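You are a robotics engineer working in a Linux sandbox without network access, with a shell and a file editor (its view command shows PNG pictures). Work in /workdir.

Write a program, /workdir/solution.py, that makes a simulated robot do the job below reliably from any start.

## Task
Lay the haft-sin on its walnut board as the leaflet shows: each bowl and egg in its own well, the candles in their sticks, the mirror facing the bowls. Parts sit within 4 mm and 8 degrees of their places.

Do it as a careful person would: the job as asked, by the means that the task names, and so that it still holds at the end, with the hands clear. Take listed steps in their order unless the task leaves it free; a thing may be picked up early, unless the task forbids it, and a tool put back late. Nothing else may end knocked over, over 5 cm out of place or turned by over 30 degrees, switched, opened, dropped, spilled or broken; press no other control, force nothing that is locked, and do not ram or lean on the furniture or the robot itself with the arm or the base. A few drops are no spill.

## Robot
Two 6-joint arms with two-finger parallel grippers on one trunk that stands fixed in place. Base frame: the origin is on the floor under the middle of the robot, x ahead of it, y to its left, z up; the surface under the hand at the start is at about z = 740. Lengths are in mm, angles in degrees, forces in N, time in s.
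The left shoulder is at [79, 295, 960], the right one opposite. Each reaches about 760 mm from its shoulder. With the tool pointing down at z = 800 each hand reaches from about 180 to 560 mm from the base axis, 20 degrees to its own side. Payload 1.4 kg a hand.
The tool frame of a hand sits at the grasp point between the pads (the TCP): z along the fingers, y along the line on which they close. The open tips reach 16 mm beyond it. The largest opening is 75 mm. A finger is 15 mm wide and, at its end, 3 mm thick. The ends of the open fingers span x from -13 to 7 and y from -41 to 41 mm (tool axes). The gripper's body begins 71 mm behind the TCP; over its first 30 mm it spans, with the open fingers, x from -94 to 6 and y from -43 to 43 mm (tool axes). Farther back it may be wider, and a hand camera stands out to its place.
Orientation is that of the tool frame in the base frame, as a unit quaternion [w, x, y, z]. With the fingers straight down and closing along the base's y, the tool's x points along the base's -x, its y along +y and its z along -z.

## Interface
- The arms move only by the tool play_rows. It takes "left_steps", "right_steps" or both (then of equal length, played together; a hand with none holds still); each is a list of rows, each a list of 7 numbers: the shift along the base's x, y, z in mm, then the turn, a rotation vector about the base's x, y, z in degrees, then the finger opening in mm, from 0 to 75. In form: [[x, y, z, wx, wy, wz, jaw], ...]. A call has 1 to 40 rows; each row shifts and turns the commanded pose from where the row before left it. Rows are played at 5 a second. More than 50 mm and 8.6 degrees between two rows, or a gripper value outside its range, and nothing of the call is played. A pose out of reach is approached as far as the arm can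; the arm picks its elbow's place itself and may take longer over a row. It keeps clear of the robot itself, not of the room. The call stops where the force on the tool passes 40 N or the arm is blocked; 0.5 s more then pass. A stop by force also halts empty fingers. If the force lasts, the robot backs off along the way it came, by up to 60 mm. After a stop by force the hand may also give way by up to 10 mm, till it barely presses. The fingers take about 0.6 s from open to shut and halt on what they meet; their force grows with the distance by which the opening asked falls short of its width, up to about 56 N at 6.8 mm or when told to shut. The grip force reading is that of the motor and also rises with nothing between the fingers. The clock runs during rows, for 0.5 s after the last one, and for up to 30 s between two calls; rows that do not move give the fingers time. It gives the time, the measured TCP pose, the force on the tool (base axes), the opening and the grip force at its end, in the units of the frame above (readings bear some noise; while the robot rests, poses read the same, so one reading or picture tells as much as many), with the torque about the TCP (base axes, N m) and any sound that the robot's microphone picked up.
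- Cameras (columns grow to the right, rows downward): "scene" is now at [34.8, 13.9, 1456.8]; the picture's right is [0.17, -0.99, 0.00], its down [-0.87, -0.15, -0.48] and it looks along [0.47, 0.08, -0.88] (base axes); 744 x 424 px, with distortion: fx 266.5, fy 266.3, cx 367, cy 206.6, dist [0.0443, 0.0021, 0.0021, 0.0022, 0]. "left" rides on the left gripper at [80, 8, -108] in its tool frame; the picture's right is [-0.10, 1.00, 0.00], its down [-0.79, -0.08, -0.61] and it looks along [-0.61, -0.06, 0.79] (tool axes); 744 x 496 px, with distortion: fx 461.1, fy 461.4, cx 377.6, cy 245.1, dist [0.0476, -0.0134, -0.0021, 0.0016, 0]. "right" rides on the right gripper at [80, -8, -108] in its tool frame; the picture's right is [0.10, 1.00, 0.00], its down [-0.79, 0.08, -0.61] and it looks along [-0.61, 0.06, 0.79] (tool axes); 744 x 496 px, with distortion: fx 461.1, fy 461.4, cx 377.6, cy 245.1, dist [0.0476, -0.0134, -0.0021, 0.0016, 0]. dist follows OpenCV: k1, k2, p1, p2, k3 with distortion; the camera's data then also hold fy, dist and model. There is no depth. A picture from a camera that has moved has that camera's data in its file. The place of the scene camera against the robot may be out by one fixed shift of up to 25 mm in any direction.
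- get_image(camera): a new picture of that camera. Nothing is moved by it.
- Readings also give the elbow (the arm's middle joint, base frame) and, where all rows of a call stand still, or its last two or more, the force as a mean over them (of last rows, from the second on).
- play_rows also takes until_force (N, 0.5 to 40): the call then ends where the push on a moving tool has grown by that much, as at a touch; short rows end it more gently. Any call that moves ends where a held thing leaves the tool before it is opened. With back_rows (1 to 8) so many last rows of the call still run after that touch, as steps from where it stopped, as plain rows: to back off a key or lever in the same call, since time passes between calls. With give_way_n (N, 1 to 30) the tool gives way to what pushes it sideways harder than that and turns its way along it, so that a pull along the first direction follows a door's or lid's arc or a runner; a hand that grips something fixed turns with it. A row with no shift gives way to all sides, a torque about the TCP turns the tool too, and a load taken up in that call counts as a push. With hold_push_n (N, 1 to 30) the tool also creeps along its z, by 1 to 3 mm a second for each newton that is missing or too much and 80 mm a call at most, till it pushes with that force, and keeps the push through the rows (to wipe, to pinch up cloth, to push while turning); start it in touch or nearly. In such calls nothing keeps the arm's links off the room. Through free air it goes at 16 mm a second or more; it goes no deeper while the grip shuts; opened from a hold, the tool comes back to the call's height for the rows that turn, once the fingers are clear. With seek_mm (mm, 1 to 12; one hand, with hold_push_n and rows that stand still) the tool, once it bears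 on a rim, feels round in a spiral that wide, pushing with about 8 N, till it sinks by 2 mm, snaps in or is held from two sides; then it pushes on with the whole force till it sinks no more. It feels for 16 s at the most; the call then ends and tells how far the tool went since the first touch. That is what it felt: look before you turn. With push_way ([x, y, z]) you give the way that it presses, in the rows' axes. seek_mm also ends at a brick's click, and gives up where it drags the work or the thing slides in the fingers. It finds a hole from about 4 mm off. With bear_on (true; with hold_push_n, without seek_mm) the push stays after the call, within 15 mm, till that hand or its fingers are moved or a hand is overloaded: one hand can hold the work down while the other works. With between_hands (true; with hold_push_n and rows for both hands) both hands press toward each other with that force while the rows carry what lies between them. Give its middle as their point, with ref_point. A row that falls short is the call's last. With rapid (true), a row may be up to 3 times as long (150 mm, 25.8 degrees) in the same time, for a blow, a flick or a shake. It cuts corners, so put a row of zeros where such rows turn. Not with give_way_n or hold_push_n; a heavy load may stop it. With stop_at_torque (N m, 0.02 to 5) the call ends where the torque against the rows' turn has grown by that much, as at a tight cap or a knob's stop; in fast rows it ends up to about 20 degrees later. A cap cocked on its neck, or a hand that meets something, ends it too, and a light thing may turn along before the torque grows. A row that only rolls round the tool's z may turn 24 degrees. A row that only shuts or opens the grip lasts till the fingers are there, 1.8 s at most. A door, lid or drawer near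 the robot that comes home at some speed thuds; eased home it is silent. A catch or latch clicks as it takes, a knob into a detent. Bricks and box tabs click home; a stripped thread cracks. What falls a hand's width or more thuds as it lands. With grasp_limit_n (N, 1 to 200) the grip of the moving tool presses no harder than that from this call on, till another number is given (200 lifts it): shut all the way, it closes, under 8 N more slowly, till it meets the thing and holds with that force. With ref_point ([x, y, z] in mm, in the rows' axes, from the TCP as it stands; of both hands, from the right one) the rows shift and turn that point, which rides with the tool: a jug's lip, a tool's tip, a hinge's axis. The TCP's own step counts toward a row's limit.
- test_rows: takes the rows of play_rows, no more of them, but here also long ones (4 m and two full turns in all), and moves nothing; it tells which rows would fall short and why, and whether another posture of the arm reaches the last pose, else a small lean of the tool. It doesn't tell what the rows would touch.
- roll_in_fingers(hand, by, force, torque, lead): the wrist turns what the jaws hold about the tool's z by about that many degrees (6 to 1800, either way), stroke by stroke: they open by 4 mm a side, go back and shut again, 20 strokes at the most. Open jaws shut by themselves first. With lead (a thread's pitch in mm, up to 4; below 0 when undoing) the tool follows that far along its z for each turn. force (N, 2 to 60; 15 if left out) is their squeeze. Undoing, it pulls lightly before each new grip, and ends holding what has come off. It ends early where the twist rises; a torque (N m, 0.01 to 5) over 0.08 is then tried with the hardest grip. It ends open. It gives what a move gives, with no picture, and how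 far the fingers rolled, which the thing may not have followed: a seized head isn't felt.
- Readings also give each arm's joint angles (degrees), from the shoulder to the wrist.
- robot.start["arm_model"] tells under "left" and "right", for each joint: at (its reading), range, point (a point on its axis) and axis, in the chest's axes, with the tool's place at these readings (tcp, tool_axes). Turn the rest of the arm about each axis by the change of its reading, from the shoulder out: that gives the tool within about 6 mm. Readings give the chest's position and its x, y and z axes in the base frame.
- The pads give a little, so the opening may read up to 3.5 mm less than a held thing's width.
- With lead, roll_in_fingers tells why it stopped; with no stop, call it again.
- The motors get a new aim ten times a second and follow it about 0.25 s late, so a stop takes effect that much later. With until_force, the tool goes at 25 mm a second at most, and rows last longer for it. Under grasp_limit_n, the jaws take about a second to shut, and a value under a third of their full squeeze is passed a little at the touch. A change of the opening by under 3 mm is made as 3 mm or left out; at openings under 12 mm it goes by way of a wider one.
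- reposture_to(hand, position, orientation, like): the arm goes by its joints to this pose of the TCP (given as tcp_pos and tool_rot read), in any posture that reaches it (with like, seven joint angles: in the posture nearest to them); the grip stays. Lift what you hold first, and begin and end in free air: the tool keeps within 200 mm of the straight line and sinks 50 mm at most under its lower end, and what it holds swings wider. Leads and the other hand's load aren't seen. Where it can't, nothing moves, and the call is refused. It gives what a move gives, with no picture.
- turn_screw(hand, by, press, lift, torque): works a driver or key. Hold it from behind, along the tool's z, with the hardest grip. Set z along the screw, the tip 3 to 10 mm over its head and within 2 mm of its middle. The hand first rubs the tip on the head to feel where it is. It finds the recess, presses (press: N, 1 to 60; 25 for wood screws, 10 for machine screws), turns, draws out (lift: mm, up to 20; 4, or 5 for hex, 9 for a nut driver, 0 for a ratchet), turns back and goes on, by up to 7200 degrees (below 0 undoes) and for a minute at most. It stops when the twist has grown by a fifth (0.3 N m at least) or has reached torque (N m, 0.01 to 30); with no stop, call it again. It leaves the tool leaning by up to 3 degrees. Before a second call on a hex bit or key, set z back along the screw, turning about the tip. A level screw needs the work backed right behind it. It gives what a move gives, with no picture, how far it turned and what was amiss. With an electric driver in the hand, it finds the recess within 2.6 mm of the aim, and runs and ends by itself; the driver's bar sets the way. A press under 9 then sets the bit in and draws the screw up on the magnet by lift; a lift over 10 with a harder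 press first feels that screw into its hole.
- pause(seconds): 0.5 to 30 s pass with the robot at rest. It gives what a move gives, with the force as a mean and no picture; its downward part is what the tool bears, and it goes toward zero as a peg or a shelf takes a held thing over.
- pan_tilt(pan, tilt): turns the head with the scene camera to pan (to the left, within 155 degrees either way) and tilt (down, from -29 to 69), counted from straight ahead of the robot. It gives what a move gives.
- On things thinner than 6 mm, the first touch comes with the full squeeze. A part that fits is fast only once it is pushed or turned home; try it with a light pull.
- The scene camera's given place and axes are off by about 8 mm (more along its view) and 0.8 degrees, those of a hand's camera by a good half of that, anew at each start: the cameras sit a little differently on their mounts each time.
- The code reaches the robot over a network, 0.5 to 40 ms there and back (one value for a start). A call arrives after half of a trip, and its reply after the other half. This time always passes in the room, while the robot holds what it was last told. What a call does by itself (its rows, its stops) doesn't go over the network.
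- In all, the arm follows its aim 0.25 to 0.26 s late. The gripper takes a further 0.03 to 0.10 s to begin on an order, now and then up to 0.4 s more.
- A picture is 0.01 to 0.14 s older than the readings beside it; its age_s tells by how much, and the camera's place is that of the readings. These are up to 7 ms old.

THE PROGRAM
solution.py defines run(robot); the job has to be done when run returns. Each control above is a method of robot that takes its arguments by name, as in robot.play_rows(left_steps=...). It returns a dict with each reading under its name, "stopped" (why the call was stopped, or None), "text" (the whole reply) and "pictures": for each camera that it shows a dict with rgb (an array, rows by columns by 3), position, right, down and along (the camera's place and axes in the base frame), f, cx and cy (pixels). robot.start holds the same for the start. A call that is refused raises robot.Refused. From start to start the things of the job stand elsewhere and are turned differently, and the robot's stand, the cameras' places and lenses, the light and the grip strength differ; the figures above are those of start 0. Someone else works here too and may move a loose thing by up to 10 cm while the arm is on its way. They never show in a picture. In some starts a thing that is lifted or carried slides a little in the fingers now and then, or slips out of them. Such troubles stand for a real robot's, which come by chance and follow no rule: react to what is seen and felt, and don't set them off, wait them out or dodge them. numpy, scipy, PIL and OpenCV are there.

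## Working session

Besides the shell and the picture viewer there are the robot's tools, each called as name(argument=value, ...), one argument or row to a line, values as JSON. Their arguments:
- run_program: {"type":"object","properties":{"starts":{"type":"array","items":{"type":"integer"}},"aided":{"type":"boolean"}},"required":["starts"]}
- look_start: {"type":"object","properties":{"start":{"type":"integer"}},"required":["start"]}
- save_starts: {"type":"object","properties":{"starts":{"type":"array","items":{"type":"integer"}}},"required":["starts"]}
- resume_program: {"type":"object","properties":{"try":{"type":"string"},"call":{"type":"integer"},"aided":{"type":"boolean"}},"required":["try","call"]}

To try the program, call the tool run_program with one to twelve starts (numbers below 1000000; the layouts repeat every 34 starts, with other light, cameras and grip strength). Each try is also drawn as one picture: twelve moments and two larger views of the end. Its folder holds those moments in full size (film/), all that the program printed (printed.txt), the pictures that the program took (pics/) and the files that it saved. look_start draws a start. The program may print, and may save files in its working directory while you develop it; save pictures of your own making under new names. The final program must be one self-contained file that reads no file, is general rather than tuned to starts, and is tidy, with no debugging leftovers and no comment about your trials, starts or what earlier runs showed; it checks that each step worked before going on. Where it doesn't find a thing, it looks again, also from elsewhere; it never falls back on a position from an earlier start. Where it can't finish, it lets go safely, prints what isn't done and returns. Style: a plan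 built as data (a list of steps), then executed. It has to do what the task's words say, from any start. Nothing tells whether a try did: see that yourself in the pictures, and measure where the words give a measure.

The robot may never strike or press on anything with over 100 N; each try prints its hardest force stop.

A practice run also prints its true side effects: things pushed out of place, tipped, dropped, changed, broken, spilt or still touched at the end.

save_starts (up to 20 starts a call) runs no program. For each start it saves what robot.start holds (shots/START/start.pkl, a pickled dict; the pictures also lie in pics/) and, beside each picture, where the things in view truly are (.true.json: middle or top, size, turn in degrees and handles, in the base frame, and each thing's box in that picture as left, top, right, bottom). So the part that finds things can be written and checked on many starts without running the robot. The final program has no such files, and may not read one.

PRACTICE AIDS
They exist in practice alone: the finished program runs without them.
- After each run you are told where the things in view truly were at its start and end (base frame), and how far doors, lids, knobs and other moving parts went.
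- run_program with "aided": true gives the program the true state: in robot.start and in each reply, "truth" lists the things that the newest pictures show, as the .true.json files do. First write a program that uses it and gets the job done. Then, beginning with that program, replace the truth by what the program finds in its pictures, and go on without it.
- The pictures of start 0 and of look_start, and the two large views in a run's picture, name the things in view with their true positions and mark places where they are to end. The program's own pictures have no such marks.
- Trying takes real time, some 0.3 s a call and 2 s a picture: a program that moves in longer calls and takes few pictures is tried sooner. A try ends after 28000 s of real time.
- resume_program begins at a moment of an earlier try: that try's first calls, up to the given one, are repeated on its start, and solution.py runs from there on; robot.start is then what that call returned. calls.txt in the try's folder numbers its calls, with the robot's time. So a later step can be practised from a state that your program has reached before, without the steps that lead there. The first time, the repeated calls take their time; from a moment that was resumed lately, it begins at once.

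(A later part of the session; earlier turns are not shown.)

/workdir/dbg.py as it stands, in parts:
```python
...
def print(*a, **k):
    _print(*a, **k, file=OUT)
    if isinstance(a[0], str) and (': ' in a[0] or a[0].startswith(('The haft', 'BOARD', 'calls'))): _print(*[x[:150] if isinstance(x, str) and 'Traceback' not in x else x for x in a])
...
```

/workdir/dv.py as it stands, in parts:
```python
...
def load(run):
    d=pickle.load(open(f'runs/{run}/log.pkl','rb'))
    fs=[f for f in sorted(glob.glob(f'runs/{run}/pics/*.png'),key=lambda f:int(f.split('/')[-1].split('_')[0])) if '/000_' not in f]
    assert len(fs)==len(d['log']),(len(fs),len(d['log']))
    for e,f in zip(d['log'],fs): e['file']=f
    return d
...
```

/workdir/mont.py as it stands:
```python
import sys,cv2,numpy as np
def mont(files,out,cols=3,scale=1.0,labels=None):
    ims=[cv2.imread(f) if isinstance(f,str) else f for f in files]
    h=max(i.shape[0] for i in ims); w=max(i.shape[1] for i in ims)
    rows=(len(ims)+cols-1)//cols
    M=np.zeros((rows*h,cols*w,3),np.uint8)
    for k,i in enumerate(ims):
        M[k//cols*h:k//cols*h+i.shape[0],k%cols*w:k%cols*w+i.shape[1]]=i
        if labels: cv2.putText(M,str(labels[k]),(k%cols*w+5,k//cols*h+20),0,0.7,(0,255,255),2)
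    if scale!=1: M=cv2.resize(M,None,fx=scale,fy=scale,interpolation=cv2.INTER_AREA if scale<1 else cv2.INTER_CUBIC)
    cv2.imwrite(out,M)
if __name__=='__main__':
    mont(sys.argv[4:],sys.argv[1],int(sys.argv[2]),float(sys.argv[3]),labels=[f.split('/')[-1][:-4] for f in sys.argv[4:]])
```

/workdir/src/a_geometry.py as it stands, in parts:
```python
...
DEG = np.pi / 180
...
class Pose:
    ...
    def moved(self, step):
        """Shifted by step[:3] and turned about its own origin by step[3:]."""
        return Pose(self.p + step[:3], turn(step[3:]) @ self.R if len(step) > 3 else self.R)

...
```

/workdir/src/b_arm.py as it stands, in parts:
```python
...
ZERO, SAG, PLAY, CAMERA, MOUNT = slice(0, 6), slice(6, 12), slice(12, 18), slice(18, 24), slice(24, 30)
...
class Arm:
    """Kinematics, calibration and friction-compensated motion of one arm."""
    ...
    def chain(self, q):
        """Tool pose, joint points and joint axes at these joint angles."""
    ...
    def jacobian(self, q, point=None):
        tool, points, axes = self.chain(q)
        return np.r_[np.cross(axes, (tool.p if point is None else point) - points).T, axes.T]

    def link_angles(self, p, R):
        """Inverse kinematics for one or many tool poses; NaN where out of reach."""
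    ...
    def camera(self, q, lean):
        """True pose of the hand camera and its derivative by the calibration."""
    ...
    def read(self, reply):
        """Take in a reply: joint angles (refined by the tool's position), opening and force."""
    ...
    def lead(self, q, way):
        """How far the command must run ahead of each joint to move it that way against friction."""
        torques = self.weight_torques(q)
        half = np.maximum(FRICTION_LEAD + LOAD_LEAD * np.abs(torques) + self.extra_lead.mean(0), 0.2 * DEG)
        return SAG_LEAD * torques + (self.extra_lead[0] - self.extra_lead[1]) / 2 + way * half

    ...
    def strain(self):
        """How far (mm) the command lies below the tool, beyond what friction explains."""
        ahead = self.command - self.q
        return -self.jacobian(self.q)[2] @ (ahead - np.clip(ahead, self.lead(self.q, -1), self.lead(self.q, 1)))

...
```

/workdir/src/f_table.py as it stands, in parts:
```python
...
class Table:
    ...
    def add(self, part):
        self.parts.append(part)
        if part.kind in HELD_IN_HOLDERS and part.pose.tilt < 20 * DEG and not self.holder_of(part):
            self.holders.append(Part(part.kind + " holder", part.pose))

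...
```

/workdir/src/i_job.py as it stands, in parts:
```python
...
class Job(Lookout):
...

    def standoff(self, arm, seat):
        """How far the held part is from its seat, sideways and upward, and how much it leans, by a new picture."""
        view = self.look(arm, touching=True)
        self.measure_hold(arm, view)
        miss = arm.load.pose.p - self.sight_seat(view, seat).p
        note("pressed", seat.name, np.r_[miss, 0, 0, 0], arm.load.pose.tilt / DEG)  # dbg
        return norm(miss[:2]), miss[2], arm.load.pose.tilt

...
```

```bash
cd /workdir && export OMP_NUM_THREADS=1 && cat > stiff2.py <<'EOF'
from dv import *
np.set_printoptions(precision=2)
ALL=[]
for r in [r.split('/')[-1] for g in sys.argv[1:] for r in sorted(glob.glob('runs/'+g))]:
    d=pickle.load(open(f'runs/{r}/log.pkl','rb'))
    class Rb: start=None
    st=dict(d['start']);Rb.start=st
    for h in('left','right'):
        a=Arm(Rb,h);cmd=a.chain(a.q)[0];X=[]
        for n,name,k,rep in d['play']:
            if name=='play_rows' and h+'_steps' in k:
                for row in k[h+'_steps']: cmd=cmd.moved(np.r_[row[:3],np.array(row[3:6])*DEG])
                a.read(rep)
                if rep['stopped'] or 'out of reach' in rep['text']: break
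                c=a.link_angles(cmd.p,cmd.R);J=a.jacobian(a.q)
                F=np.array(rep[h+'_wrist_force']);M=np.array(rep[h+'_moment'])
                tau=J[:3].T@F/1000+J[3:].T@M
                a.command=c
                X.append(np.r_[(c-a.q)/DEG,tau,a.strain(),F,M,n,a.q/DEG])
        X=np.array(X)
        i=0
        while i<len(X):
            if X[i,12]>35 and (i+1==len(X) or X[i+1,12]<X[i,12]):
                j=i
                while X[j,12]>8: j-=1
                if i-j>8:
                    D=X[i-1:i+1].mean(0)-X[j-1:j+1].mean(0)
                    print(r[4:],h[0],int(X[i,19]),'dlead',D[:6],'dtau',D[6:12],'F',D[13:16].round(),'M',D[16:19]);ALL.append(D)
            i+=1
A=np.array(ALL)
print('K',[(round(-(A[:,j]@A[:,6+j])/(A[:,j]@A[:,j]),3)) for j in range(6)])
EOF
python3 stiff2.py '022_*' '018_*' 2>&1 | cut -c1-200
```

```text
start104 l 240 dlead [-0.1   1.34  1.66  3.34 -0.12  0.33] dtau [-0.36 -2.05 -1.51 -0.72  0.12 -0.03] F [0. 1. 4.] M [ 0.01  0.08 -0.  ]
start104 l 247 dlead [-0.16  1.94  1.54  5.4  -0.31 -0.08] dtau [-0.33 -2.77 -1.7  -0.86  0.12 -0.01] F [-1.  1.  6.] M [-0.01  0.01  0.01]
start104 l 248 dlead [-0.15  1.97  1.58  4.87 -0.31  0.03] dtau [-0.42 -3.1  -1.89 -0.91  0.14 -0.04] F [-1.  1.  6.] M [ 0.01  0.08 -0.01]
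start104 l 253 dlead [-0.13  2.28  2.06  5.62 -0.33  0.3 ] dtau [ 0.28 -3.34 -2.1  -1.01 -0.07  0.01] F [-1. -0.  7.] M [ 0.03  0.14 -0.02]
start104 r 306 dlead [ 0.12  2.99  3.18  2.64 -0.16  0.03] dtau [-0.45 -7.22 -4.51 -1.43  0.09 -0.06] F [ 0. -1. 13.] M [-0.12  0.1   0.03]
start107 l 225 dlead [0.   3.7  1.66 5.04 0.21 0.44] dtau [ 0.14 -5.55 -2.59 -0.79 -0.13  0.  ] F [-5.  1. 13.] M [ 0.08  0.27 -0.03]
start107 r 278 dlead [ 0.03  3.71  2.58  1.2  -0.41 -0.09] dtau [ 0.22 -6.93 -3.72 -0.53 -0.03  0.04] F [-2. -1. 14.] M [-0.07  0.09 -0.04]
start110 r 191 dlead [ 0.15  4.03  3.02 -0.89  0.43 -0.48] dtau [ 0.39 -9.08 -5.5  -1.17 -0.05  0.04] F [-1.  0. 18.] M [-0.12  0.16 -0.02]
start110 r 238 dlead [-0.21  5.09  3.64 -2.77 -0.4  -0.23] dtau [ 0.26 -8.93 -5.5  -0.37 -0.07  0.03] F [-3. -1. 24.] M [-0.03  0.19 -0.  ]
start120 l 240 dlead [-0.05  3.86  2.47  3.97  0.67 -0.57] dtau [-0.16 -6.4  -3.45 -0.7   0.15  0.01] F [-5.  1. 15.] M [-0.06  0.07  0.03]
start120 l 294 dlead [-0.05  3.14  3.26  6.19 -0.09  0.22] dtau [ 0.09 -6.79 -5.36 -1.75  0.06 -0.02] F [ 6. -1. 14.] M [-0.04  0.11  0.01]
start120 l 296 dlead [ 0.04  3.26  2.88  5.23 -0.03  0.55] dtau [-0.07 -5.85 -4.52 -1.41  0.08 -0.06] F [ 4. -0. 12.] M [-0.04  0.17 -0.02]
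start120 l 297 dlead [0.16 2.61 2.62 4.43 0.08 0.8 ] dtau [-0.04 -4.92 -3.96 -1.35  0.04 -0.07] F [ 4. -0. 10.] M [-0.05  0.22 -0.04]
start120 l 304 dlead [ 0.06  2.4   3.4  11.14  0.63  0.95] dtau [ 0.43 -5.81 -5.26 -2.26 -0.09 -0.02] F [ 7. -2. 11.] M [-0.07 -0.01 -0.03]
start120 r 413 dlead [0.06 2.18 1.92 0.8  0.76 0.16] dtau [-0.03 -3.56 -2.17 -0.59  0.   -0.07] F [-0. -0.  7.] M [-0.06  0.03  0.06]
start120 r 423 dlead [-0.04  3.58  3.24  0.12  0.38 -0.  ] dtau [-0.1  -8.19 -5.37 -1.65  0.01 -0.01] F [ 1.  0. 15.] M [-0.18  0.21  0.01]
start188 l 267 dlead [-0.06  3.69  2.54  4.11  0.28 -0.9 ] dtau [-0.02 -6.39 -4.11 -1.19  0.08  0.03] F [-2.  0. 14.] M [-0.08  0.08  0.03]
start188 l 319 dlead [-0.09  2.67  2.14  8.54  0.03 -0.15] dtau [-0.21 -5.21 -4.29 -1.65  0.15 -0.03] F [ 1.  0. 12.] M [-0.06  0.01  0.  ]
start188 l 358 dlead [-0.18  2.66  2.43  6.9   0.26 -0.8 ] dtau [ 0.61 -4.73 -3.83 -1.41 -0.19  0.09] F [ 1. -1. 11.] M [-0.11  0.02  0.01]
start188 l 1151 dlead [-0.02  4.14  3.37 -2.32 -4.84  0.86] dtau [-0.24 -6.95 -3.8  -0.59  0.96 -0.1 ] F [-2. -0. 21.] M [0.01 0.15 0.07]
start188 l 1519 dlead [-0.34  4.57  1.86  3.35 -1.22 -0.98] dtau [-0.08 -6.23 -3.13 -0.45  0.32  0.04] F [-4.  1. 13.] M [-0.06 -0.34  0.05]
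start188 l 2024 dlead [-0.18  0.87  3.09  8.31  8.66 -1.07] dtau [ 0.57 -3.81 -2.5  -0.72 -1.3  -0.25] F [ 6. -2.  6.] M [ 0.01 -0.54  0.  ]
start188 l 2028 dlead [-0.17  2.85  4.33  7.62 11.18 -0.6 ] dtau [ 1.38 -5.63 -3.04 -0.37 -1.86 -0.39] F [ 3. -3. 11.] M [ 0.01 -0.56 -0.01]
start188 l 2030 dlead [-0.21  2.81  4.13  6.25 12.03 -0.94] dtau [ 0.33 -5.86 -3.37 -0.5  -2.02 -0.15] F [ 6. -1. 11.] M [-0.   -0.46 -0.02]
start188 l 2033 dlead [-0.35  3.65  4.83  7.84 12.06 -1.17] dtau [ 3.18 -6.59 -3.02  0.11 -2.03 -0.57] F [-2. -6. 14.] M [ 0.08 -0.5   0.  ]
start188 l 2035 dlead [-0.6   3.88  4.18  6.3  14.46 -1.63] dtau [ 1.72 -6.93 -3.75 -0.34 -2.42 -0.2 ] F [ 6. -4. 13.] M [-0.1  -0.49 -0.01]
start188 l 2036 dlead [-0.89  3.89  4.18  4.87 14.29 -1.38] dtau [ 2.28 -6.78 -3.29  0.08 -2.42 -0.28] F [ 1. -5. 14.] M [-0.14 -0.4   0.02]
start188 l 2037 dlead [-1.08  2.83  4.04  6.18 11.4  -1.03] dtau [ 2.28 -5.66 -2.66  0.08 -1.85 -0.42] F [-1. -4. 12.] M [-0.03 -0.41 -0.03]
start188 l 2038 dlead [-1.29  1.33  3.97  8.17  8.54 -1.35] dtau [ 0.52 -4.67 -2.76 -0.55 -1.46 -0.23] F [ 5. -1.  8.] M [ 0.06 -0.47 -0.06]
start188 r 486 dlead [-0.16  4.29  3.34 -5.81  0.38  0.05] dtau [ 0.06 -8.43 -5.2  -0.78  0.01  0.06] F [ 1.  2. 18.] M [-0.27  0.06 -0.06]
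start194 l 259 dlead [-0.08  1.52  1.01  5.26 -0.01 -0.08] dtau [ 0.19 -2.17 -1.39 -0.71 -0.07  0.04] F [-1. -0.  4.] M [-0.02  0.03  0.  ]
start194 l 260 dlead [-0.08  1.48  1.02  5.54  0.1  -0.07] dtau [ 0.27 -2.42 -1.77 -0.91 -0.1   0.03] F [-0. -0.  5.] M [-0.01  0.01 -0.01]
start194 l 279 dlead [-0.07  3.29 -0.54  5.04  0.13 -0.04] dtau [-0.03 -2.66 -0.21 -0.16  0.01 -0.02] F [-7.  1.  7.] M [ 0.03  0.09 -0.01]
start194 r 347 dlead [-0.01  3.5   2.33  1.54 -0.23 -0.3 ] dtau [-0.17 -6.19 -3.28 -0.61  0.06 -0.01] F [-3. -2. 12.] M [-0.04  0.12  0.  ]
start198 r 210 dlead [ 0.17  3.75  3.28  0.44  0.21 -0.13] dtau [-0.07 -7.39 -4.77 -1.31 -0.03  0.05] F [ 1.  1. 14.] M [-0.08  0.1  -0.01]
start198 r 266 dlead [-0.13  4.95  3.37 -2.47  0.35  0.56] dtau [-0.33 -8.73 -4.94 -0.1   0.12 -0.08] F [-3. -2. 23.] M [-0.08 -0.07  0.03]
start200 l 223 dlead [-0.12  3.97  2.88  5.05  0.2  -1.25] dtau [ 0.44 -6.37 -4.64 -1.15 -0.09  0.06] F [-2. -1. 17.] M [-0.05  0.01  0.01]
start200 l 254 dlead [-0.09  3.17  3.27  9.19  0.25 -0.2 ] dtau [-0.46 -4.75 -4.4  -1.53  0.22 -0.02] F [ 2.  0. 12.] M [-0.08 -0.01  0.01]
start200 l 296 dlead [-0.03  3.65  3.2  10.22  0.72  0.62] dtau [ 0.65 -5.8  -5.57 -1.88 -0.16 -0.01] F [ 6. -3. 13.] M [-0.05 -0.02 -0.07]
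start200 l 430 dlead [-0.32  1.51  0.34  5.46  0.65  0.81] dtau [ 0.09 -1.13 -0.65 -0.61 -0.04  0.  ] F [-1.  0.  3.] M [-0.06 -0.17 -0.04]
start200 l 475 dlead [ 0.04  4.94  1.98 -1.91  0.36  0.16] dtau [ 0.26 -7.71 -3.64 -0.65 -0.01 -0.01] F [-3.  3. 15.] M [ 0.04  0.11 -0.04]
start200 l 485 dlead [ 0.19  6.35  2.12  1.27 -1.41  0.09] dtau [-0.18 -8.65 -3.24 -0.21  0.15 -0.08] F [-6.  8. 18.] M [-0.21 -0.17 -0.06]
start200 l 535 dlead [ 0.12  5.08  1.83 -2.44 -0.53  0.65] dtau [-0.62 -7.28 -2.52  0.64  0.31 -0.02] F [-4.  7. 16.] M [0.18 0.15 0.08]
start200 l 589 dlead [ 1.68  3.38  1.93  3.8  -1.6   0.86] dtau [-1.98 -6.34 -3.6  -0.96  0.56 -0.14] F [ 2.  3. 11.] M [-0.11 -0.04 -0.02]
start200 l 633 dlead [0.13 3.97 1.72 0.02 0.91 0.71] dtau [ 0.34 -8.81 -4.71 -1.02 -0.12  0.06] F [-2.  2. 16.] M [-0.14  0.02 -0.02]
start200 l 1355 dlead [-0.08  4.09  3.13 -1.82  0.05  0.11] dtau [ 0.3  -8.12 -4.56 -0.6  -0.08  0.04] F [-2.  1. 16.] M [0.01 0.14 0.01]
start102 l 258 dlead [ 0.16  2.65  2.18  1.98 -0.28 -0.26] dtau [-0.32 -4.78 -3.24 -0.9   0.07 -0.01] F [-1.  1. 12.] M [0.04 0.12 0.01]
start102 r 296 dlead [-0.11  2.93  1.5  -0.89  0.29 -0.55] dtau [ 0.43 -5.85 -3.06 -0.11 -0.24  0.13] F [-2. -0. 12.] M [ 0.    0.04 -0.06]
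start104 l 262 dlead [0.02 0.96 2.18 5.27 0.49 0.07] dtau [-0.18 -2.71 -2.36 -1.17  0.05  0.  ] F [1. 0. 5.] M [-0.01  0.02 -0.01]
start104 l 263 dlead [0.08 1.18 2.21 4.7  0.47 0.07] dtau [-0.07 -2.93 -2.32 -1.13  0.01  0.01] F [1. 0. 6.] M [-0.01  0.06 -0.01]
start104 l 269 dlead [0.04 1.83 2.36 5.64 0.46 0.07] dtau [-0.03 -3.69 -2.5  -1.25  0.01 -0.01] F [-1.  0.  7.] M [ 0.01  0.03 -0.03]
start104 l 286 dlead [0.04 1.9  0.5  6.18 0.21 0.07] dtau [ 0.02 -3.06 -1.35 -0.72  0.03 -0.02] F [-3.  1.  7.] M [0.03 0.07 0.  ]
start107 l 358 dlead [-0.07  2.01  2.19  2.64  0.28  0.36] dtau [ 0.13 -3.84 -2.32 -0.83 -0.1  -0.01] F [-2.  0.  9.] M [ 0.05  0.15 -0.04]
start108 r 206 dlead [-0.07  2.19  2.11  1.19  0.63 -0.18] dtau [ 0.   -3.76 -2.32 -0.77 -0.08 -0.01] F [-0. -0.  6.] M [-0.02  0.11  0.07]
start108 r 207 dlead [-0.13  2.13  2.2   1.32  0.51 -0.21] dtau [-0.05 -3.7  -2.38 -0.84 -0.07 -0.02] F [ 0. -0.  6.] M [-0.04  0.12  0.08]
start108 r 254 dlead [-0.08  2.54  1.85 -1.26 -0.11  0.32] dtau [ 0.34 -5.57 -3.32 -0.46 -0.12 -0.03] F [-0.  0. 12.] M [-0.    0.04  0.06]
start115 r 351 dlead [-0.04  2.01  1.76  1.61  0.99  0.22] dtau [-0.1  -3.96 -2.06 -0.47 -0.03  0.02] F [-2. -2.  7.] M [0.01 0.08 0.02]
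start115 r 399 dlead [-0.03  1.96  2.13 -0.44 -0.31 -0.08] dtau [-0.02 -5.9  -3.86 -1.05  0.01 -0.01] F [ 2.  0. 11.] M [-0.06  0.03  0.  ]
start120 l 804 dlead [ 0.    2.51  1.62  0.45 -0.2  -0.09] dtau [-0.19 -4.47 -2.47 -0.59  0.12 -0.04] F [-3.  1. 11.] M [-0.03  0.26 -0.02]
start120 r 850 dlead [ 0.01  2.54  1.96  0.35 -0.16 -0.18] dtau [ 0.26 -4.25 -2.47 -0.57 -0.08  0.04] F [-1. -0.  8.] M [-0.06  0.08 -0.02]
start120 r 852 dlead [ 0.06  2.45  1.92  0.13 -0.26 -0.14] dtau [ 0.16 -4.62 -3.04 -0.95 -0.06  0.06] F [0. 1. 8.] M [-0.07  0.11 -0.04]
start126 r 297 dlead [-0.1   2.24  2.01  2.15  0.46 -0.32] dtau [ 0.19 -3.27 -1.69 -0.33 -0.04  0.04] F [-2. -1.  6.] M [ 0.01 -0.01 -0.03]
start126 r 298 dlead [-0.08  2.22  1.97  1.38  0.32 -0.41] dtau [ 0.33 -3.43 -1.62 -0.18 -0.07  0.06] F [-3. -1.  6.] M [-0.02  0.03 -0.04]
K [np.float64(1.456), np.float64(1.768), np.float64(1.244), np.float64(0.14), np.float64(0.167), np.float64(-0.089)]
```

```bash
cd /workdir && grep -h -B1 "^hold+" runs/018_*/log.txt runs/022_start{104,107,110,194,198}/log.txt | grep -v "^--" | paste - - | awk '{n=NF; print}' | python3 -c "
import sys,re
for l in sys.stdin:
    a,b=l.rstrip().split('\t')
    sa=float(a.split()[-1]);sb=float(b.split()[-1])
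    if sb>max(sa+.08,.45): print(sa,b)
"
```

```text
0.35 hold+ stick [ 6.8  0.2 -3.5] [-0.2  8.8  0.1] 0.74
0.62 hold+ stick [-1.  -0.6  2.7] [-0.1  5.3  0.1] 0.71
0.64 hold+ pink egg [-2.5  0.7 -1.2] [-1.  -5.8  0.2] 0.82
0.6 hold+ pink egg [-1.3  0.4  2.2] [-0.5 -0.2  0.1] 0.69
0.63 hold+ stick [-2.7 -0.4  7. ] [ 0.2  6.1 -0.1] 0.79
0.5 hold+ stick [-4.8 -0.4  5.9] [-0.1 -0.1 -0.4] 0.64
0.48 hold+ stick [ 11.    1.1 -16.5] [-0.1  1.1  0. ] 0.66
0.37 hold+ stick [-10.6   2.    8.2] [ 0.1  7.1 -0. ] 0.59
0.44 hold+ stick [ 5.4  0.3 -5.4] [-0.6  0.2  0.1] 0.62
0.47 hold+ stick [ 11.1  -0.2 -13.6] [-0.1  3.4  0.3] 0.6
0.57 hold+ stick [-4.4  1.   4.2] [-0.2 -7.1  0.2] 0.7
0.62 hold+ apple [-1.  -0.2  2.9] [-0.3 -0.1  0.2] 0.73
0.58 hold+ apple [-1.7 -0.1  1.6] [-0.5 -2.1  0.2] 0.78
0.28 hold+ stick [-17.4   0.2   5.8] [  0.  -13.8  -0. ] 0.66
0.35 hold+ stick [-26.6  -0.3 -11.1] [  0.2 -29.4  -0. ] 0.78
0.6 hold+ stick [-5.7  0.3  1.6] [-0.1 -4.3  0. ] 0.78
0.64 hold+ stick [ 4.  -0.4 -2.3] [ 0.2  1.9 -0. ] 0.75
0.39 hold+ stick [-4.  -0.1  0.3] [ 0.1 -4.1 -0. ] 0.75
0.32 hold+ stick [-10.4  -3.2  14.5] [0.2 4.  0.2] 0.5
0.47 hold+ stick [  7.3  -2.6 -12.4] [-0.3 -5.3  0.4] 0.75
0.32 hold+ foot [-8.9 -2.8  6.1] [-0.4 -1.4  1.3] 0.64
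0.65 hold+ foot [-3.5 -0.4 12.9] [ 0.6 15.2 -0.1] 0.79
0.47 hold+ foot [  7.3  -2.5 -11.1] [0.  2.8 0. ] 0.57
0.62 hold+ foot [-3.6 -3.  -2. ] [  0.4 -13.4  -0.7] 0.71
0.13 hold+ mirror [-13.2  -1.5 -10.5] [  0.2 -28.7  -0.4] 0.48
0.68 hold+ stick [0.9 0.1 0.5] [-0.1  4.6  0.1] 0.79
0.55 hold+ stick [-1.2 -0.3  2. ] [ 0.1 -1.3 -0. ] 0.71
0.68 hold+ stick [-1.8  0.1  2.2] [-0.   0.4 -0. ] 0.77
0.62 hold+ stick [ 2.9 -0.2 -3.2] [0.  0.2 0. ] 0.72
0.66 hold+ stick [-4.8  0.   5.5] [ 0.1 -0.5 -0.1] 0.82
0.54 hold+ stick [ 2.5 -0.3 -5. ] [-0.  -1.6  0.1] 0.74
0.65 hold+ stick [-5.4  0.2  8.3] [ 0.1  0.9 -0.1] 0.86
0.57 hold+ stick [ 3.3 -0.2 -3. ] [ 0.1  4.  -0.1] 0.66
0.57 hold+ stick [ 5.9  0.2 -8.3] [-0.2 -0.6  0.2] 0.67
0.63 hold+ stick [-3.4  0.2  5.8] [-0.1  1.6  0. ] 0.77
0.6 hold+ stick [ 3.3 -0.1 -4.2] [-0.1 -0.2  0.1] 0.71
0.67 hold+ stick [-5.2  0.2  7.8] [-0.1  0.9  0. ] 0.85
0.59 hold+ stick [ 4.8 -0.1 -5.1] [ 0.1  1.  -0. ] 0.67
0.63 hold+ apple [-1.5 -0.1  3.2] [-0.2 -0.5  0.1] 0.74
0.68 hold+ apple [-0.6  0.   0.5] [-0.1 -1.6  0. ] 0.78
0.62 hold+ yellow egg [-3.7 -0.1  1.5] [ 0.  -9.7  0. ] 0.74
0.6 hold+ yellow egg [-1.8  0.2  0.7] [ -0.2 -11.    0.1] 0.71
0.62 hold+ samanu [-0.8 -0.8  8.6] [-0.4  2.   0.1] 0.71
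0.41 hold+ coins [ 2.6  0.  11. ] [-0.3 -2.   0.1] 0.81
0.74 hold+ foot [-0.8 -0.3  0.6] [-0.1 -0.3 -0.1] 0.89
0.69 hold+ stick [-0.1  0.3 -1.5] [-0.1 -0.3  0. ] 0.77
```

```bash
cd /workdir && cat > presslog.py <<'EOF'
import sys,glob,re
import numpy as np
for f in [r for g in sys.argv[1:] for r in sorted(glob.glob('runs/'+g+'/log.txt'))]:
    cur=None;rows=[];done=set()
    for l in open(f):
        if l.startswith('=='): cur=l.split();rows=[]
        if cur and 'candle' in cur[:3] and l.startswith('  press'):
            rows.append([float(x) for x in re.findall(r'-?\d+\.?\d*',l)])
        if cur and l.startswith('pressed') and 'candle' in l and rows and cur[1] not in done:
            done.add(cur[1]);A=np.array(rows);h=A[:,2];k=np.nonzero(h<h[-1]+1.5)[0][0]
            print(f.split('/')[1],cur[1][0],cur[4][0],cur[5],'n',len(A),'bottom at step',k,'h %.1f strain %.0f Fz %.1f x %.1f'%(h[k],A[k,6],A[k,9],A[k,0]),'| end h %.1f strain %.0f Fz %.1f x %.1f'%(h[-1],A[-1,6],A[-1,9],A[-1,0]),'|',l.split('candle')[1].split('[0. 0')[0].strip())
EOF
python3 presslog.py '022*' '018*' '017*'
```

```text
022_start104 l l 60 n 35 bottom at step 29 h -1.8 strain 40 Fz 10.1 x 1.7 | end h -2.1 strain 53 Fz 10.4 x 4.3 | [ 2.5 -0.5 -0.2]
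022_start104 r r 40 n 23 bottom at step 11 h -2.3 strain 24 Fz 5.6 x 1.6 | end h -3.6 strain 55 Fz 13.7 x 4.3 | [ 2.5  1.4 -0.3]
022_start107 l l 50 n 26 bottom at step 16 h -1.9 strain 28 Fz 11.2 x 3.0 | end h -3.2 strain 54 Fz 17.2 x 4.7 | [ 3.5 -0.8 -0.9]
022_start107 r r 35 n 25 bottom at step 13 h -1.5 strain 21 Fz 9.4 x 1.7 | end h -2.7 strain 53 Fz 15.7 x 3.1 | [ 3.5  2.2 -0.5]
022_start110 l r 25 n 21 bottom at step 13 h -2.2 strain 33 Fz 13.6 x 1.3 | end h -3.5 strain 54 Fz 17.6 x 1.8 | [ 1.6  1.7 -0.7]
022_start110 r r 20 n 23 bottom at step 20 h -4.5 strain 48 Fz 26.7 x 2.6 | end h -5.6 strain 53 Fz 28.1 x 1.8 | [ 0.9  0.5 -0.9]
022_start120 l l 40 n 25 bottom at step 16 h -2.7 strain 30 Fz 11.3 x 3.0 | end h -4.1 strain 53 Fz 17.6 x 4.6 | [ 6.1 -0.8  0.3]
022_start120 r r 35 n 24 bottom at step 16 h -3.1 strain 36 Fz 10.4 x 1.9 | end h -4.4 strain 55 Fz 16.6 x 2.3 | [ 1.   0.6 -0.6]
022_start188 l l 40 n 24 bottom at step 16 h -2.4 strain 33 Fz 11.4 x 3.4 | end h -3.7 strain 54 Fz 16.7 x 4.7 | [ 6.4 -1.1  0.1]
022_start194 l l 60 n 36 bottom at step 31 h -3.7 strain 38 Fz 8.2 x 1.9 | end h -4.5 strain 45 Fz 11.2 x 2.9 | [ 2.4 -0.6 -5.8]
022_start194 r r 40 n 22 bottom at step 10 h -1.4 strain 21 Fz 5.9 x 1.4 | end h -2.8 strain 52 Fz 12.3 x 2.4 | [ 0.1  0.1 -0.3]
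022_start198 l r 30 n 22 bottom at step 12 h -2.2 strain 28 Fz 8.9 x 1.6 | end h -3.6 strain 53 Fz 15.3 x 2.0 | [ 0.5  0.7 -1.2]
022_start198 r r 20 n 24 bottom at step 21 h -4.0 strain 48 Fz 23.8 x 2.5 | end h -5.4 strain 53 Fz 26.9 x 2.1 | [ 1.7  0.8 -0.8]
022_start200 l l 35 n 22 bottom at step 16 h -1.3 strain 38 Fz 17.7 x 5.6 | end h -2.7 strain 53 Fz 21.8 x 5.9 | [ 9.4 -2.1  3.3]
022_start200 r l 25 n 21 bottom at step 10 h -2.8 strain 24 Fz 8.7 x 1.2 | end h -4.2 strain 53 Fz 18.5 x 1.8 | [ 1.4 -1.4 -0.7]
018_start102 l l 35 n 19 bottom at step 13 h -2.8 strain 21 Fz 9.8 x 2.5 | end h -3.9 strain 34 Fz 16.0 x 3.7 | [ 3.1 -0.8 -2.3]
018_start102 r r 25 n 16 bottom at step 7 h -2.1 strain 11 Fz 4.8 x 0.7 | end h -3.1 strain 33 Fz 13.6 x 2.2 | [ 0.8  0.6 -1.5]
018_start104 l l 60 n 25 bottom at step 24 h 2.5 strain 46 Fz 8.8 x 3.4 | end h 2.5 strain 46 Fz 8.8 x 3.4 | [ 3.8 -0.8  3.1]
018_start104 r r 40 n 17 bottom at step 13 h -2.5 strain 25 Fz 7.9 x 3.5 | end h -3.0 strain 33 Fz 10.1 x 3.3 | [ 1.5  0.8 -1.7]
018_start107 l l 50 n 17 bottom at step 8 h -2.8 strain 11 Fz 5.3 x 2.7 | end h -3.7 strain 35 Fz 12.0 x 3.9 | [ 3.2 -0.8 -2.4]
018_start107 r r 35 n 14 bottom at step 10 h -2.8 strain 23 Fz 6.8 x 1.1 | end h -3.0 strain 32 Fz 10.0 x 1.2 | [ 0.4  0.3 -1.4]
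018_start108 l r 45 n 16 bottom at step 15 h -1.3 strain 34 Fz 6.7 x 1.6 | end h -1.3 strain 34 Fz 6.7 x 1.6 | [1.6 1.6 1.1]
018_start108 r r 20 n 17 bottom at step 9 h -3.1 strain 13 Fz 5.2 x 0.9 | end h -4.3 strain 33 Fz 16.2 x 2.3 | [ 1.1  0.5 -1.7]
018_start115 l r 45 n 17 bottom at step 14 h -4.1 strain 29 Fz 6.1 x 1.6 | end h -4.5 strain 33 Fz 8.3 x 2.0 | [ 2.2  1.6 -3.7]
018_start115 r r 25 n 15 bottom at step 9 h -3.1 strain 19 Fz 5.6 x 1.4 | end h -4.4 strain 33 Fz 12.5 x 2.7 | [ 1.7  0.4 -1.9]
018_start120 l l 40 n 18 bottom at step 13 h -3.1 strain 22 Fz 11.2 x 2.9 | end h -3.8 strain 34 Fz 14.2 x 3.1 | [ 2.9 -0.4 -2.3]
018_start120 r r 35 n 16 bottom at step 14 h -3.7 strain 32 Fz 9.1 x 1.7 | end h -4.5 strain 33 Fz 9.0 x 1.4 | [ 1.6  1.1 -1.3]
018_start126 l l 60 n 22 bottom at step 16 h -2.7 strain 19 Fz 8.4 x 3.9 | end h -3.6 strain 35 Fz 10.3 x 4.2 | [ 4.  -0.9 -2.4]
018_start126 r r 40 n 18 bottom at step 17 h -0.3 strain 33 Fz 8.9 x 3.6 | end h -0.3 strain 33 Fz 8.9 x 3.6 | [2.  1.2 1.2]
```

```bash
cd /workdir && export OMP_NUM_THREADS=1 && cat > flex.py <<'EOF'
from dv import *
import re
np.set_printoptions(precision=1)
K=np.array([80,80,80,10,10,10.]);O=[];P=[]
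for r in [r.split('/')[-1] for g in sys.argv[1:] for r in sorted(glob.glob('runs/'+g))]:
    d=pickle.load(open(f'runs/{r}/log.pkl','rb'))
    class Rb: start=None
    st=dict(d['start']);Rb.start=st
    obs={}
    for l in open(f'runs/{r}/log.txt'):
        if l.startswith('#') and 'standoff' in l and '[' in l:
            obs[int(l.split()[1][1:])-1]=[float(x) for x in re.findall(r'-?\d+\.?\d*',l[l.index('['):])]
    for h in('left','right'):
        a=Arm(Rb,h);cmd=a.chain(a.q)[0]
        for n,name,k,rep in d['play']:
            if name=='play_rows' and h+'_steps' in k:
                for row in k[h+'_steps']: cmd=cmd.moved(np.r_[row[:3],np.array(row[3:6])*DEG])
                a.read(rep)
                if rep['stopped'] or 'out of reach' in rep['text']: break
                a.command=a.link_angles(cmd.p,cmd.R)
                if n in obs and a.strain()>25 and n<450:
                    ah=a.command-a.q;ex=ah-np.clip(ah,a.lead(a.q,-1),a.lead(a.q,1))
                    f=a.camera(a.q-a.cal[SAG]*K*ex,a.lean)[0]-a.camera(a.q,a.lean)[0]
                    print(r,h[0],n,round(a.strain()),'pred',f[:3],f[3:]/DEG,'obs',np.array(obs[n]));O.append(obs[n][:3]);P.append(f[:3])
O=np.array(O);P=np.array(P);print((O*P).sum(0)/(P*P).sum(0))
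EOF
python3 flex.py '022_*' '018_*' | tail -32
```

```text
022_start104 r 306 58 pred [3.1 1.6 5. ] [ 0.5 -0.9  0. ] obs [ 0.3 -0.6  4.6  0.2 -0.1 -0.1 54. ]
022_start107 r 278 58 pred [3.  1.6 4.9] [ 0.5 -0.9 -0. ] obs [ 0.3  0.   2.5  0.3 -0.  -0.1 66. ]
022_start110 r 191 58 pred [1.7 1.9 4.6] [ 0.7 -0.6 -0. ] obs [ 0.5 -0.2  3.9  0.1 -0.1  0.1 45. ]
022_start110 r 238 56 pred [3.9 2.  4.7] [ 0.6 -1.1 -0. ] obs [  0.9  -1.2   4.9   0.1  -0.3  -0.  109. ]
022_start120 l 240 55 pred [ 4.  -0.5  4.1] [-0.1 -1.   0. ] obs [ 2.1 -0.4  4.  -0.  -0.1 -0.  31. ]
022_start120 l 294 50 pred [ 3.7 -0.5  4. ] [-0.2 -1.3  0. ] obs [ 4.   0.3  3.7 -0.  -0.2 -0.  53. ]
022_start120 r 423 59 pred [2.7 1.9 5. ] [ 0.6 -0.8  0. ] obs [  0.3  -0.8   4.6   0.2  -0.2  -0.  111. ]
022_start188 l 267 54 pred [ 4.  -0.5  4.1] [-0.1 -1.   0. ] obs [ 2.2 -0.5  3.8 -0.  -0.1 -0.  30. ]
022_start188 l 319 53 pred [ 4.6 -0.6  3.7] [-0.1 -1.1  0. ] obs [ 3.3 -0.2  4.6  0.1 -0.2 -0.1 32. ]
022_start188 l 358 51 pred [ 4.3 -0.6  3.7] [-0.1 -1.1 -0. ] obs [ 2.4 -0.2  3.1  0.1 -0.1 -0.1 33. ]
022_start194 r 347 55 pred [2.  1.1 4. ] [ 0.4 -0.7 -0. ] obs [ 0.7 -1.6  4.6  0.2 -0.1 -0.1 59. ]
022_start198 r 210 56 pred [2.  2.1 4.6] [ 0.7 -0.7 -0. ] obs [ 1.1  1.   3.7  0.1 -0.1  0.  32. ]
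022_start198 r 266 56 pred [3.8 1.8 4.6] [ 0.5 -1.1 -0. ] obs [  0.2  -0.6   3.8   0.2  -0.3   0.1 115. ]
022_start200 l 223 54 pred [ 4.5 -1.3  3.9] [-0.3 -1.2  0. ] obs [ 1.6 -0.1  5.  -0.2 -0.2  0.  37. ]
018_start102 l 258 36 pred [ 2.6 -0.6  2.7] [-0.1 -0.7 -0. ] obs [ 1.6 -0.6  3.1 -0.1 -0.1  0.  37. ]
018_start102 r 296 37 pred [1.  0.6 2.5] [ 0.3 -0.4  0. ] obs [ -0.1  -0.3   1.9   0.2  -0.1   0.  127. ]
018_start104 r 333 35 pred [1.4 0.7 2.7] [ 0.2 -0.4  0. ] obs [-0.2 -0.4  3.2  0.1  0.1 -0.  50. ]
018_start107 r 410 34 pred [1.3 0.7 2.6] [ 0.2 -0.4 -0. ] obs [-0.1 -0.2  1.6  0.2  0.  -0.  70. ]
018_start108 r 254 37 pred [2.1 0.8 3.3] [ 0.3 -0.7  0. ] obs [  0.1  -1.    2.5   0.1  -0.2   0.  106. ]
018_start115 r 399 36 pred [2.3 0.6 3.3] [ 0.2 -0.8  0. ] obs [-0.1 -0.8  2.8  0.2 -0.2  0.  74. ]
018_start126 r 298 38 pred [1.9 1.  3.3] [ 0.3 -0.6 -0. ] obs [ 0.5  0.1  3.4  0.   0.   0.  48. ]
[ 0.4 -0.2  0.9]
```

```bash
cd /workdir && export OMP_NUM_THREADS=1 && cat > short.py <<'EOF'
from dv import *
np.set_printoptions(precision=0)
for r in [r.split('/')[-1] for g in sys.argv[1:] for r in sorted(glob.glob('runs/'+g))]:
    if not os.path.exists(f'runs/{r}/log.pkl'): continue
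    d=pickle.load(open(f'runs/{r}/log.pkl','rb'));L=d['log'];k=0
    for n,name,kw,rep in d['play']:
        if 'out of reach' in rep['text'] and k<8:
            k+=1
            h='left' if 'left_steps' in kw else 'right'
            t=[l for l in rep['text'].split('\n') if 'out of reach' in l][0]
            prev=[e for e in L if e['call']<n][-1];nx=[e for e in L if e['call']>n][:1]
            print(r,n,h[0],len(kw.get(h+'_steps',[])),np.array(rep[h+'_tcp_pos']),np.delete(rep[h+'_joint angles'],2),prev['tag'],'->',nx and nx[0]['tag'],'|',t[:230])
EOF
python3 short.py '022*' '018*' '017*' | grep -v "022_start188\|022_start200\|022_start120" | cut -c1-360
```

```text
022_start198 396 r 15 [ 242. -353.  889.] [-15. -24. 144.  42.  97.  22.] carry_out samanu -> pick pink egg | right hand out of reach, approached as far as the arm can: row 11 (row 11: the arm would meet the robot's body; short by 6.0 mm and 0.0 degrees)
022_start198 399 r 12 [ 246. -355.  888.] [-15. -24. 144.  41.  97.  22.] pick pink egg -> look_at  | right hand out of reach, approached as far as the arm can: row 1 (row 1: the arm would meet the robot's body; short by 8.0 mm and 0.0 degrees)
022_start198 412 r 24 [ 170. -351.  939.] [-37. -18. 130.  80.  95.  65.] pick pink egg -> look_at  | right hand out of reach, approached as far as the arm can: row 5 (row 5: joint 4 at its end (1 is at the shoulder); short by 14.0 mm and 6.0 degrees)
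022_start198 419 r 9 [ 257. -351.  817.] [ -4. -16. 161.  14. 114.  48.] pick pink egg -> look_at  | right hand out of reach, approached as far as the arm can: row 4 (row 4: the arm would meet the robot's body; short by 8.0 mm and 0.0 degrees)
022_start198 432 r 27 [ 300. -363.  887.] [ -0. -17. 144.  41. 125. 116.] pick pink egg -> look_at  | right hand out of reach, approached as far as the arm can: row 3 (row 3: joint 6 at its end (1 is at the shoulder); short by 5.0 mm and 5.0 degrees)
022_start198 514 r 10 [ 258. -291.  817.] [ -9. -15. 159.  17.  66. -48.] pick yellow egg -> look_at  | right hand out of reach, approached as far as the arm can: row 5 (row 5: the arm would meet the robot's body; short by 9.0 mm and 0.0 degrees)
022_start198 529 r 14 [ 264. -283. 1070.] [-11. -13.  96.  86.  75.  16.] look_at  -> look_at  | right hand out of reach, approached as far as the arm can: row 2 (row 2: joint 4 at its end (1 is at the shoulder); short by 12.0 mm and 2.0 degrees)
022_start198 532 r 17 [ 254. -272.  874.] [  8. -16. 142.  40.  91.   4.] look_at  -> pick yellow egg | right hand out of reach, approached as far as the arm can: row 14 (row 14: the arm would meet the robot's body; short by 14.0 mm and 0.0 degrees)
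018_start110 43 r 11 [ 206. -321.  965.] [ -4. -41. 135.  64.  97.  13.] look_at  -> look_at  | right hand out of reach, approached as far as the arm can: row 9 (row 9: the arm would meet the robot's body; short by 3.0 mm and 1.0 degrees)
018_start110 75 r 15 [423.  98. 830.] [48. 78. 13. 75. 91. -3.] aim stick -> aim stick | right hand out of reach, approached as far as the arm can: row 13 (row 13: the arm can't take that pose from this posture; short by 9.0 mm and 1.0 degrees)
018_start110 86 r 29 [421.  95. 829.] [48. 84.  1. 82. 91. -1.] aim stick -> aim stick | right hand out of reach, approached as far as the arm can: row 19 (row 19: joint 3, 4 at its end (1 is at the shoulder); short by 3.0 mm and 1.0 degrees)
018_start110 124 r 11 [ 212. -334.  958.] [ -9. -37. 134.  62.  95.   6.] look_at  -> look_at  | right hand out of reach, approached as far as the arm can: row 9 (row 9: the arm would meet the robot's body; short by 11.0 mm and 3.0 degrees)
018_start110 174 r 12 [ 209. -332.  957.] [ -8. -36. 134.  63.  95.   6.] look_at  -> look_at  | right hand out of reach, approached as far as the arm can: row 10 (row 10: the arm would meet the robot's body; short by 4.0 mm and 1.0 degrees)
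018_start110 283 r 21 [ 466. -116.  887.] [ 27.  57.  42.  83.  92. -18.] aim stick -> aim stick | right hand out of reach, approached as far as the arm can: row 1 (row 1: joint 4 at its end (1 is at the shoulder); short by 9.0 mm and 2.0 degrees)
018_start110 285 r 5 [ 466. -116.  887.] [ 27.  57.  42.  83.  92. -19.] aim stick -> aim stick | right hand out of reach, approached as far as the arm can: row 1 (row 1: joint 4 at its end (1 is at the shoulder); short by 25.0 mm and 5.0 degrees)
018_start110 589 r 12 [ 208. -345.  960.] [-15. -36. 134.  63.  92.   0.] look_at  -> look_at  | right hand out of reach, approached as far as the arm can: row 9 (row 9: the arm would meet the robot's body; short by 6.0 mm and 2.0 degrees)
017_start42 43 r 11 [ 208. -321.  963.] [ -4. -40. 134.  63.  97.  12.] look_at  -> look_at  | right hand out of reach, approached as far as the arm can: row 9 (row 9: the arm would meet the robot's body; short by 6.0 mm and 2.0 degrees)
```

```bash
cd /workdir && grep -n -E "^(==|#.* pick|grasp|refit|.*: )" runs/022_start198/log.txt | sed -n 40,130p | cut -c1-150
```

```text
350:#72 c347 pick sprouts
375:== samanu samanu left 30 Grip(width=54, height=28, depth=6, headings=None, cost=0, spare=20) samanu 0 10
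376:#78 c370 pick samanu
377:refit samanu [ 1.2  0.4 -0. ] [-0. -0.  0.] 0.86
378:grasp samanu [0.9 1.  0.3] [-0.2 -0.1 -0. ] 0.92 52.9
379:#79 c376 pick samanu
402:== pink egg pink egg right 20 Grip(width=38.5, height=36, depth=4, headings=None, cost=0, spare=20) pink egg 0 1
403:#84 c398 pick pink egg
404:refit pink egg [-0.7  0.4  0.1] [-0. -0. -0.] 0.86
405:pink egg: the hand doesn't get to the pink egg; trying again
406:STOPPED 412 stopped in row 5 (right hand): the arm was blocked (arm near the robot's body); the commanded pose is now the measured one
407:Looking about: the right arm was stopped: stopped in row 5 (right hand): the arm was blocked (arm near the robot's body); the commanded pose is no
416:== pink egg pink egg right 30 Grip(width=38.5, height=36, depth=4, headings=None, cost=0, spare=20) pink egg 0 3
417:#87 c418 pick pink egg
418:refit pink egg [0.2 0.2 0.3] [-0. -0.  0.] 0.84
419:pink egg: the hand doesn't get to the pink egg; trying again
425:== pink egg pink egg right 55 Grip(width=38.5, height=36, depth=4, headings=None, cost=0, spare=20) stopover 0 16
426:#90 c438 pick pink egg [-0.1  0.4 -0.4] [-0.1  0.2  0. ] 30.0
427:refit pink egg [-0.3  0.5  1.4] [3.3 1.2 0.1] 0.95
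428:grasp pink egg [-0.5 -0.6 -0.8] [ 0.2 -0.1 -0.4] 0.9 37.3
429:#91 c444 pick pink egg
431:STOPPED 445 stopped in row 4 (right hand): the held thing left the tool; the commanded pose is now the measured one
432:pink egg: the right arm was stopped: stopped in row 4 (right hand): the held thing left the tool; the commanded pose is now the measured one; tryi
441:== pink egg pink egg right 55 Grip(width=38.5, height=36, depth=10, headings=None, cost=3, spare=10) stopover 0 18
442:#94 c454 pick pink egg [ 0.2  0.6 -0.1] [ 0.   0.1 -0.1] 58.0
443:refit pink egg [ 0.8 -0.4  0.1] [-3.8 -2.1 -1. ] 0.94
444:grasp pink egg [ 0.1 -0.1 -0. ] [ 0.5  0.2 -0.4] 0.49 37.7
445:#95 c459 pick pink egg
464:== pink egg pink egg left 35 Grip(width=38.5, height=36, depth=4, headings=None, cost=0, spare=20) pink egg 0 3
465:#99 c480 pick pink egg [-0.3  0.3  0.8] [0.  0.1 0.1] 393.0
466:refit pink egg [0.2 2.7 0.1] [-0. -0.  0.] 0.89
467:grasp pink egg [ 3.3  1.5 -0. ] [-1.3 -0.4 -2.6] 1.6 36.6
468:#100 c488 pick pink egg [ 0.2  0.3 -0. ] [ 0.   0.1 -0. ] 336.0
488:== yellow egg yellow egg right 30 Grip(width=38.5, height=36, depth=4, headings=None, cost=0, spare=20) yellow egg 0 3
489:#105 c513 pick yellow egg [-0.2  1.2  0.2] [-0.1 -0.1  0.3] 321.0
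490:refit yellow egg [-0.5  0.2  0. ] [ 0. -0.  0.] 0.86
491:yellow egg: the hand doesn't get to the yellow egg; trying again
500:== yellow egg yellow egg right 15 Grip(width=38.5, height=36, depth=4, headings=None, cost=0, spare=20) yellow egg 0 4
501:#108 c534 pick yellow egg [0.1 0.1 0.1] [ 0.1  0.  -0.1] 178.0
502:refit yellow egg [-0.5  1.   0.1] [ 0. -0. -0.] 0.86
503:grasp yellow egg [-1.6  0.5 -0.3] [-0.7 -0.1  1.3] 1.52 36.6
504:#109 c543 pick yellow egg [-0.   0.6 -0.6] [-0.   0.1  0. ] 79.0
573:== senjed senjed left 25 Grip(width=54, height=28, depth=6, headings=None, cost=0, spare=20) senjed 0 2
574:#125 c607 pick senjed [0.4 0.3 0.2] [-0.  -0.   0.2] 41.0
575:refit senjed [ 0.1 -0.5  0. ] [ 0. -0. -0.] 0.99
576:senjed: the hand doesn't get to the senjed; trying again
588:== senjed senjed left 15 Grip(width=54, height=28, depth=6, headings=None, cost=0, spare=20) senjed 0 2
589:#128 c641 pick senjed [ 0.1 -0.2  0.4] [-0.1  0.   0.1] 28.0
590:refit senjed [-0.2 -0.1 -0. ] [-0.  0.  0.] 0.94
591:senjed: the hand doesn't get to the senjed; trying again
600:== senjed senjed left 35 Grip(width=54, height=28, depth=6, headings=None, cost=0, spare=20) senjed 0 4
601:#131 c660 pick senjed
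602:refit senjed [-0.8  2.4 -0. ] [-0. -0. -0.] 0.92
603:senjed: the hand doesn't get to the senjed; trying again
612:== senjed senjed left 5 Grip(width=54, height=28, depth=6, headings=None, cost=0, spare=20) senjed 0 7
613:#134 c682 pick senjed [-0.2 -0.5  0.2] [-0.1  0.1 -0.1] 34.0
614:refit senjed [-0.  -0.4 -0.1] [-0.  0.  0.] 0.88
615:grasp senjed [ 1.4 -0.   0.2] [-0.1  0.2 -0.1] 0.85 52.4
616:#135 c689 pick senjed
642:== coins coins left 15 Grip(width=54, height=28, depth=6, headings=None, cost=0, spare=20) coins 0 0
643:#141 c719 pick coins [-0.3 -0.1  0.7] [-0.2 -0.1  0. ] 42.0
644:refit coins [-3.  -1.6 -0.2] [-0.  0.  0.] 0.82
645:grasp coins [-1.6 -0.2 -0.5] [0.  1.2 0. ] 1.67 53.1
646:#142 c731 pick coins [ 0.  -0.2  0.3] [-0.  0.  0.] 23.0
670:== sumac sumac left 15 Grip(width=54, height=28, depth=6, headings=None, cost=0, spare=20) sumac 0 0
671:#147 c753 pick sumac
672:refit sumac [-0.  -0.1 -0.6] [-0.  0.  0.] 0.89
673:grasp sumac [ 0.2  0.4 -0.1] [ 0.2 -0.3 -0. ] 0.71 52.4
674:#148 c759 pick sumac
696:== garlic garlic left 15 Grip(width=54, height=28, depth=6, headings=None, cost=0, spare=20) garlic 0 0
697:#153 c780 pick garlic [ 0.  -0.4  0.3] [-0.  -0.   0.1] 119.0
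698:refit garlic [ 0.1 -0.6 -0. ] [ 0.  0. -0.] 0.84
699:garlic: the hand doesn't get to the garlic; trying again
708:== garlic garlic left 25 Grip(width=54, height=28, depth=6, headings=None, cost=0, spare=20) garlic 0 0
709:#156 c801 pick garlic [-0.3 -0.  -0.2] [ 0.  0. -0.] 141.0
710:refit garlic [-0.6 -0.3 -0. ] [ 0. -0. -0.] 0.96
711:garlic: the hand doesn't get to the garlic; trying again
721:== garlic garlic left 5 Grip(width=54, height=28, depth=6, headings=None, cost=0, spare=20) garlic 0 1
722:#159 c840 pick garlic [-0.4 -0.3  0.1] [ 0.1  0.1 -0. ] 118.0
723:refit garlic [ 0.2 -0.1  0. ] [-0.  0.  0.] 0.89
724:grasp garlic [-0.9  0.8 -0.1] [ 0.1 -0.6 -0.1] 1.39 52.7
725:#160 c845 pick garlic [-0.  -1.  -0.4] [0.1 0.1 0. ] 42.0
```

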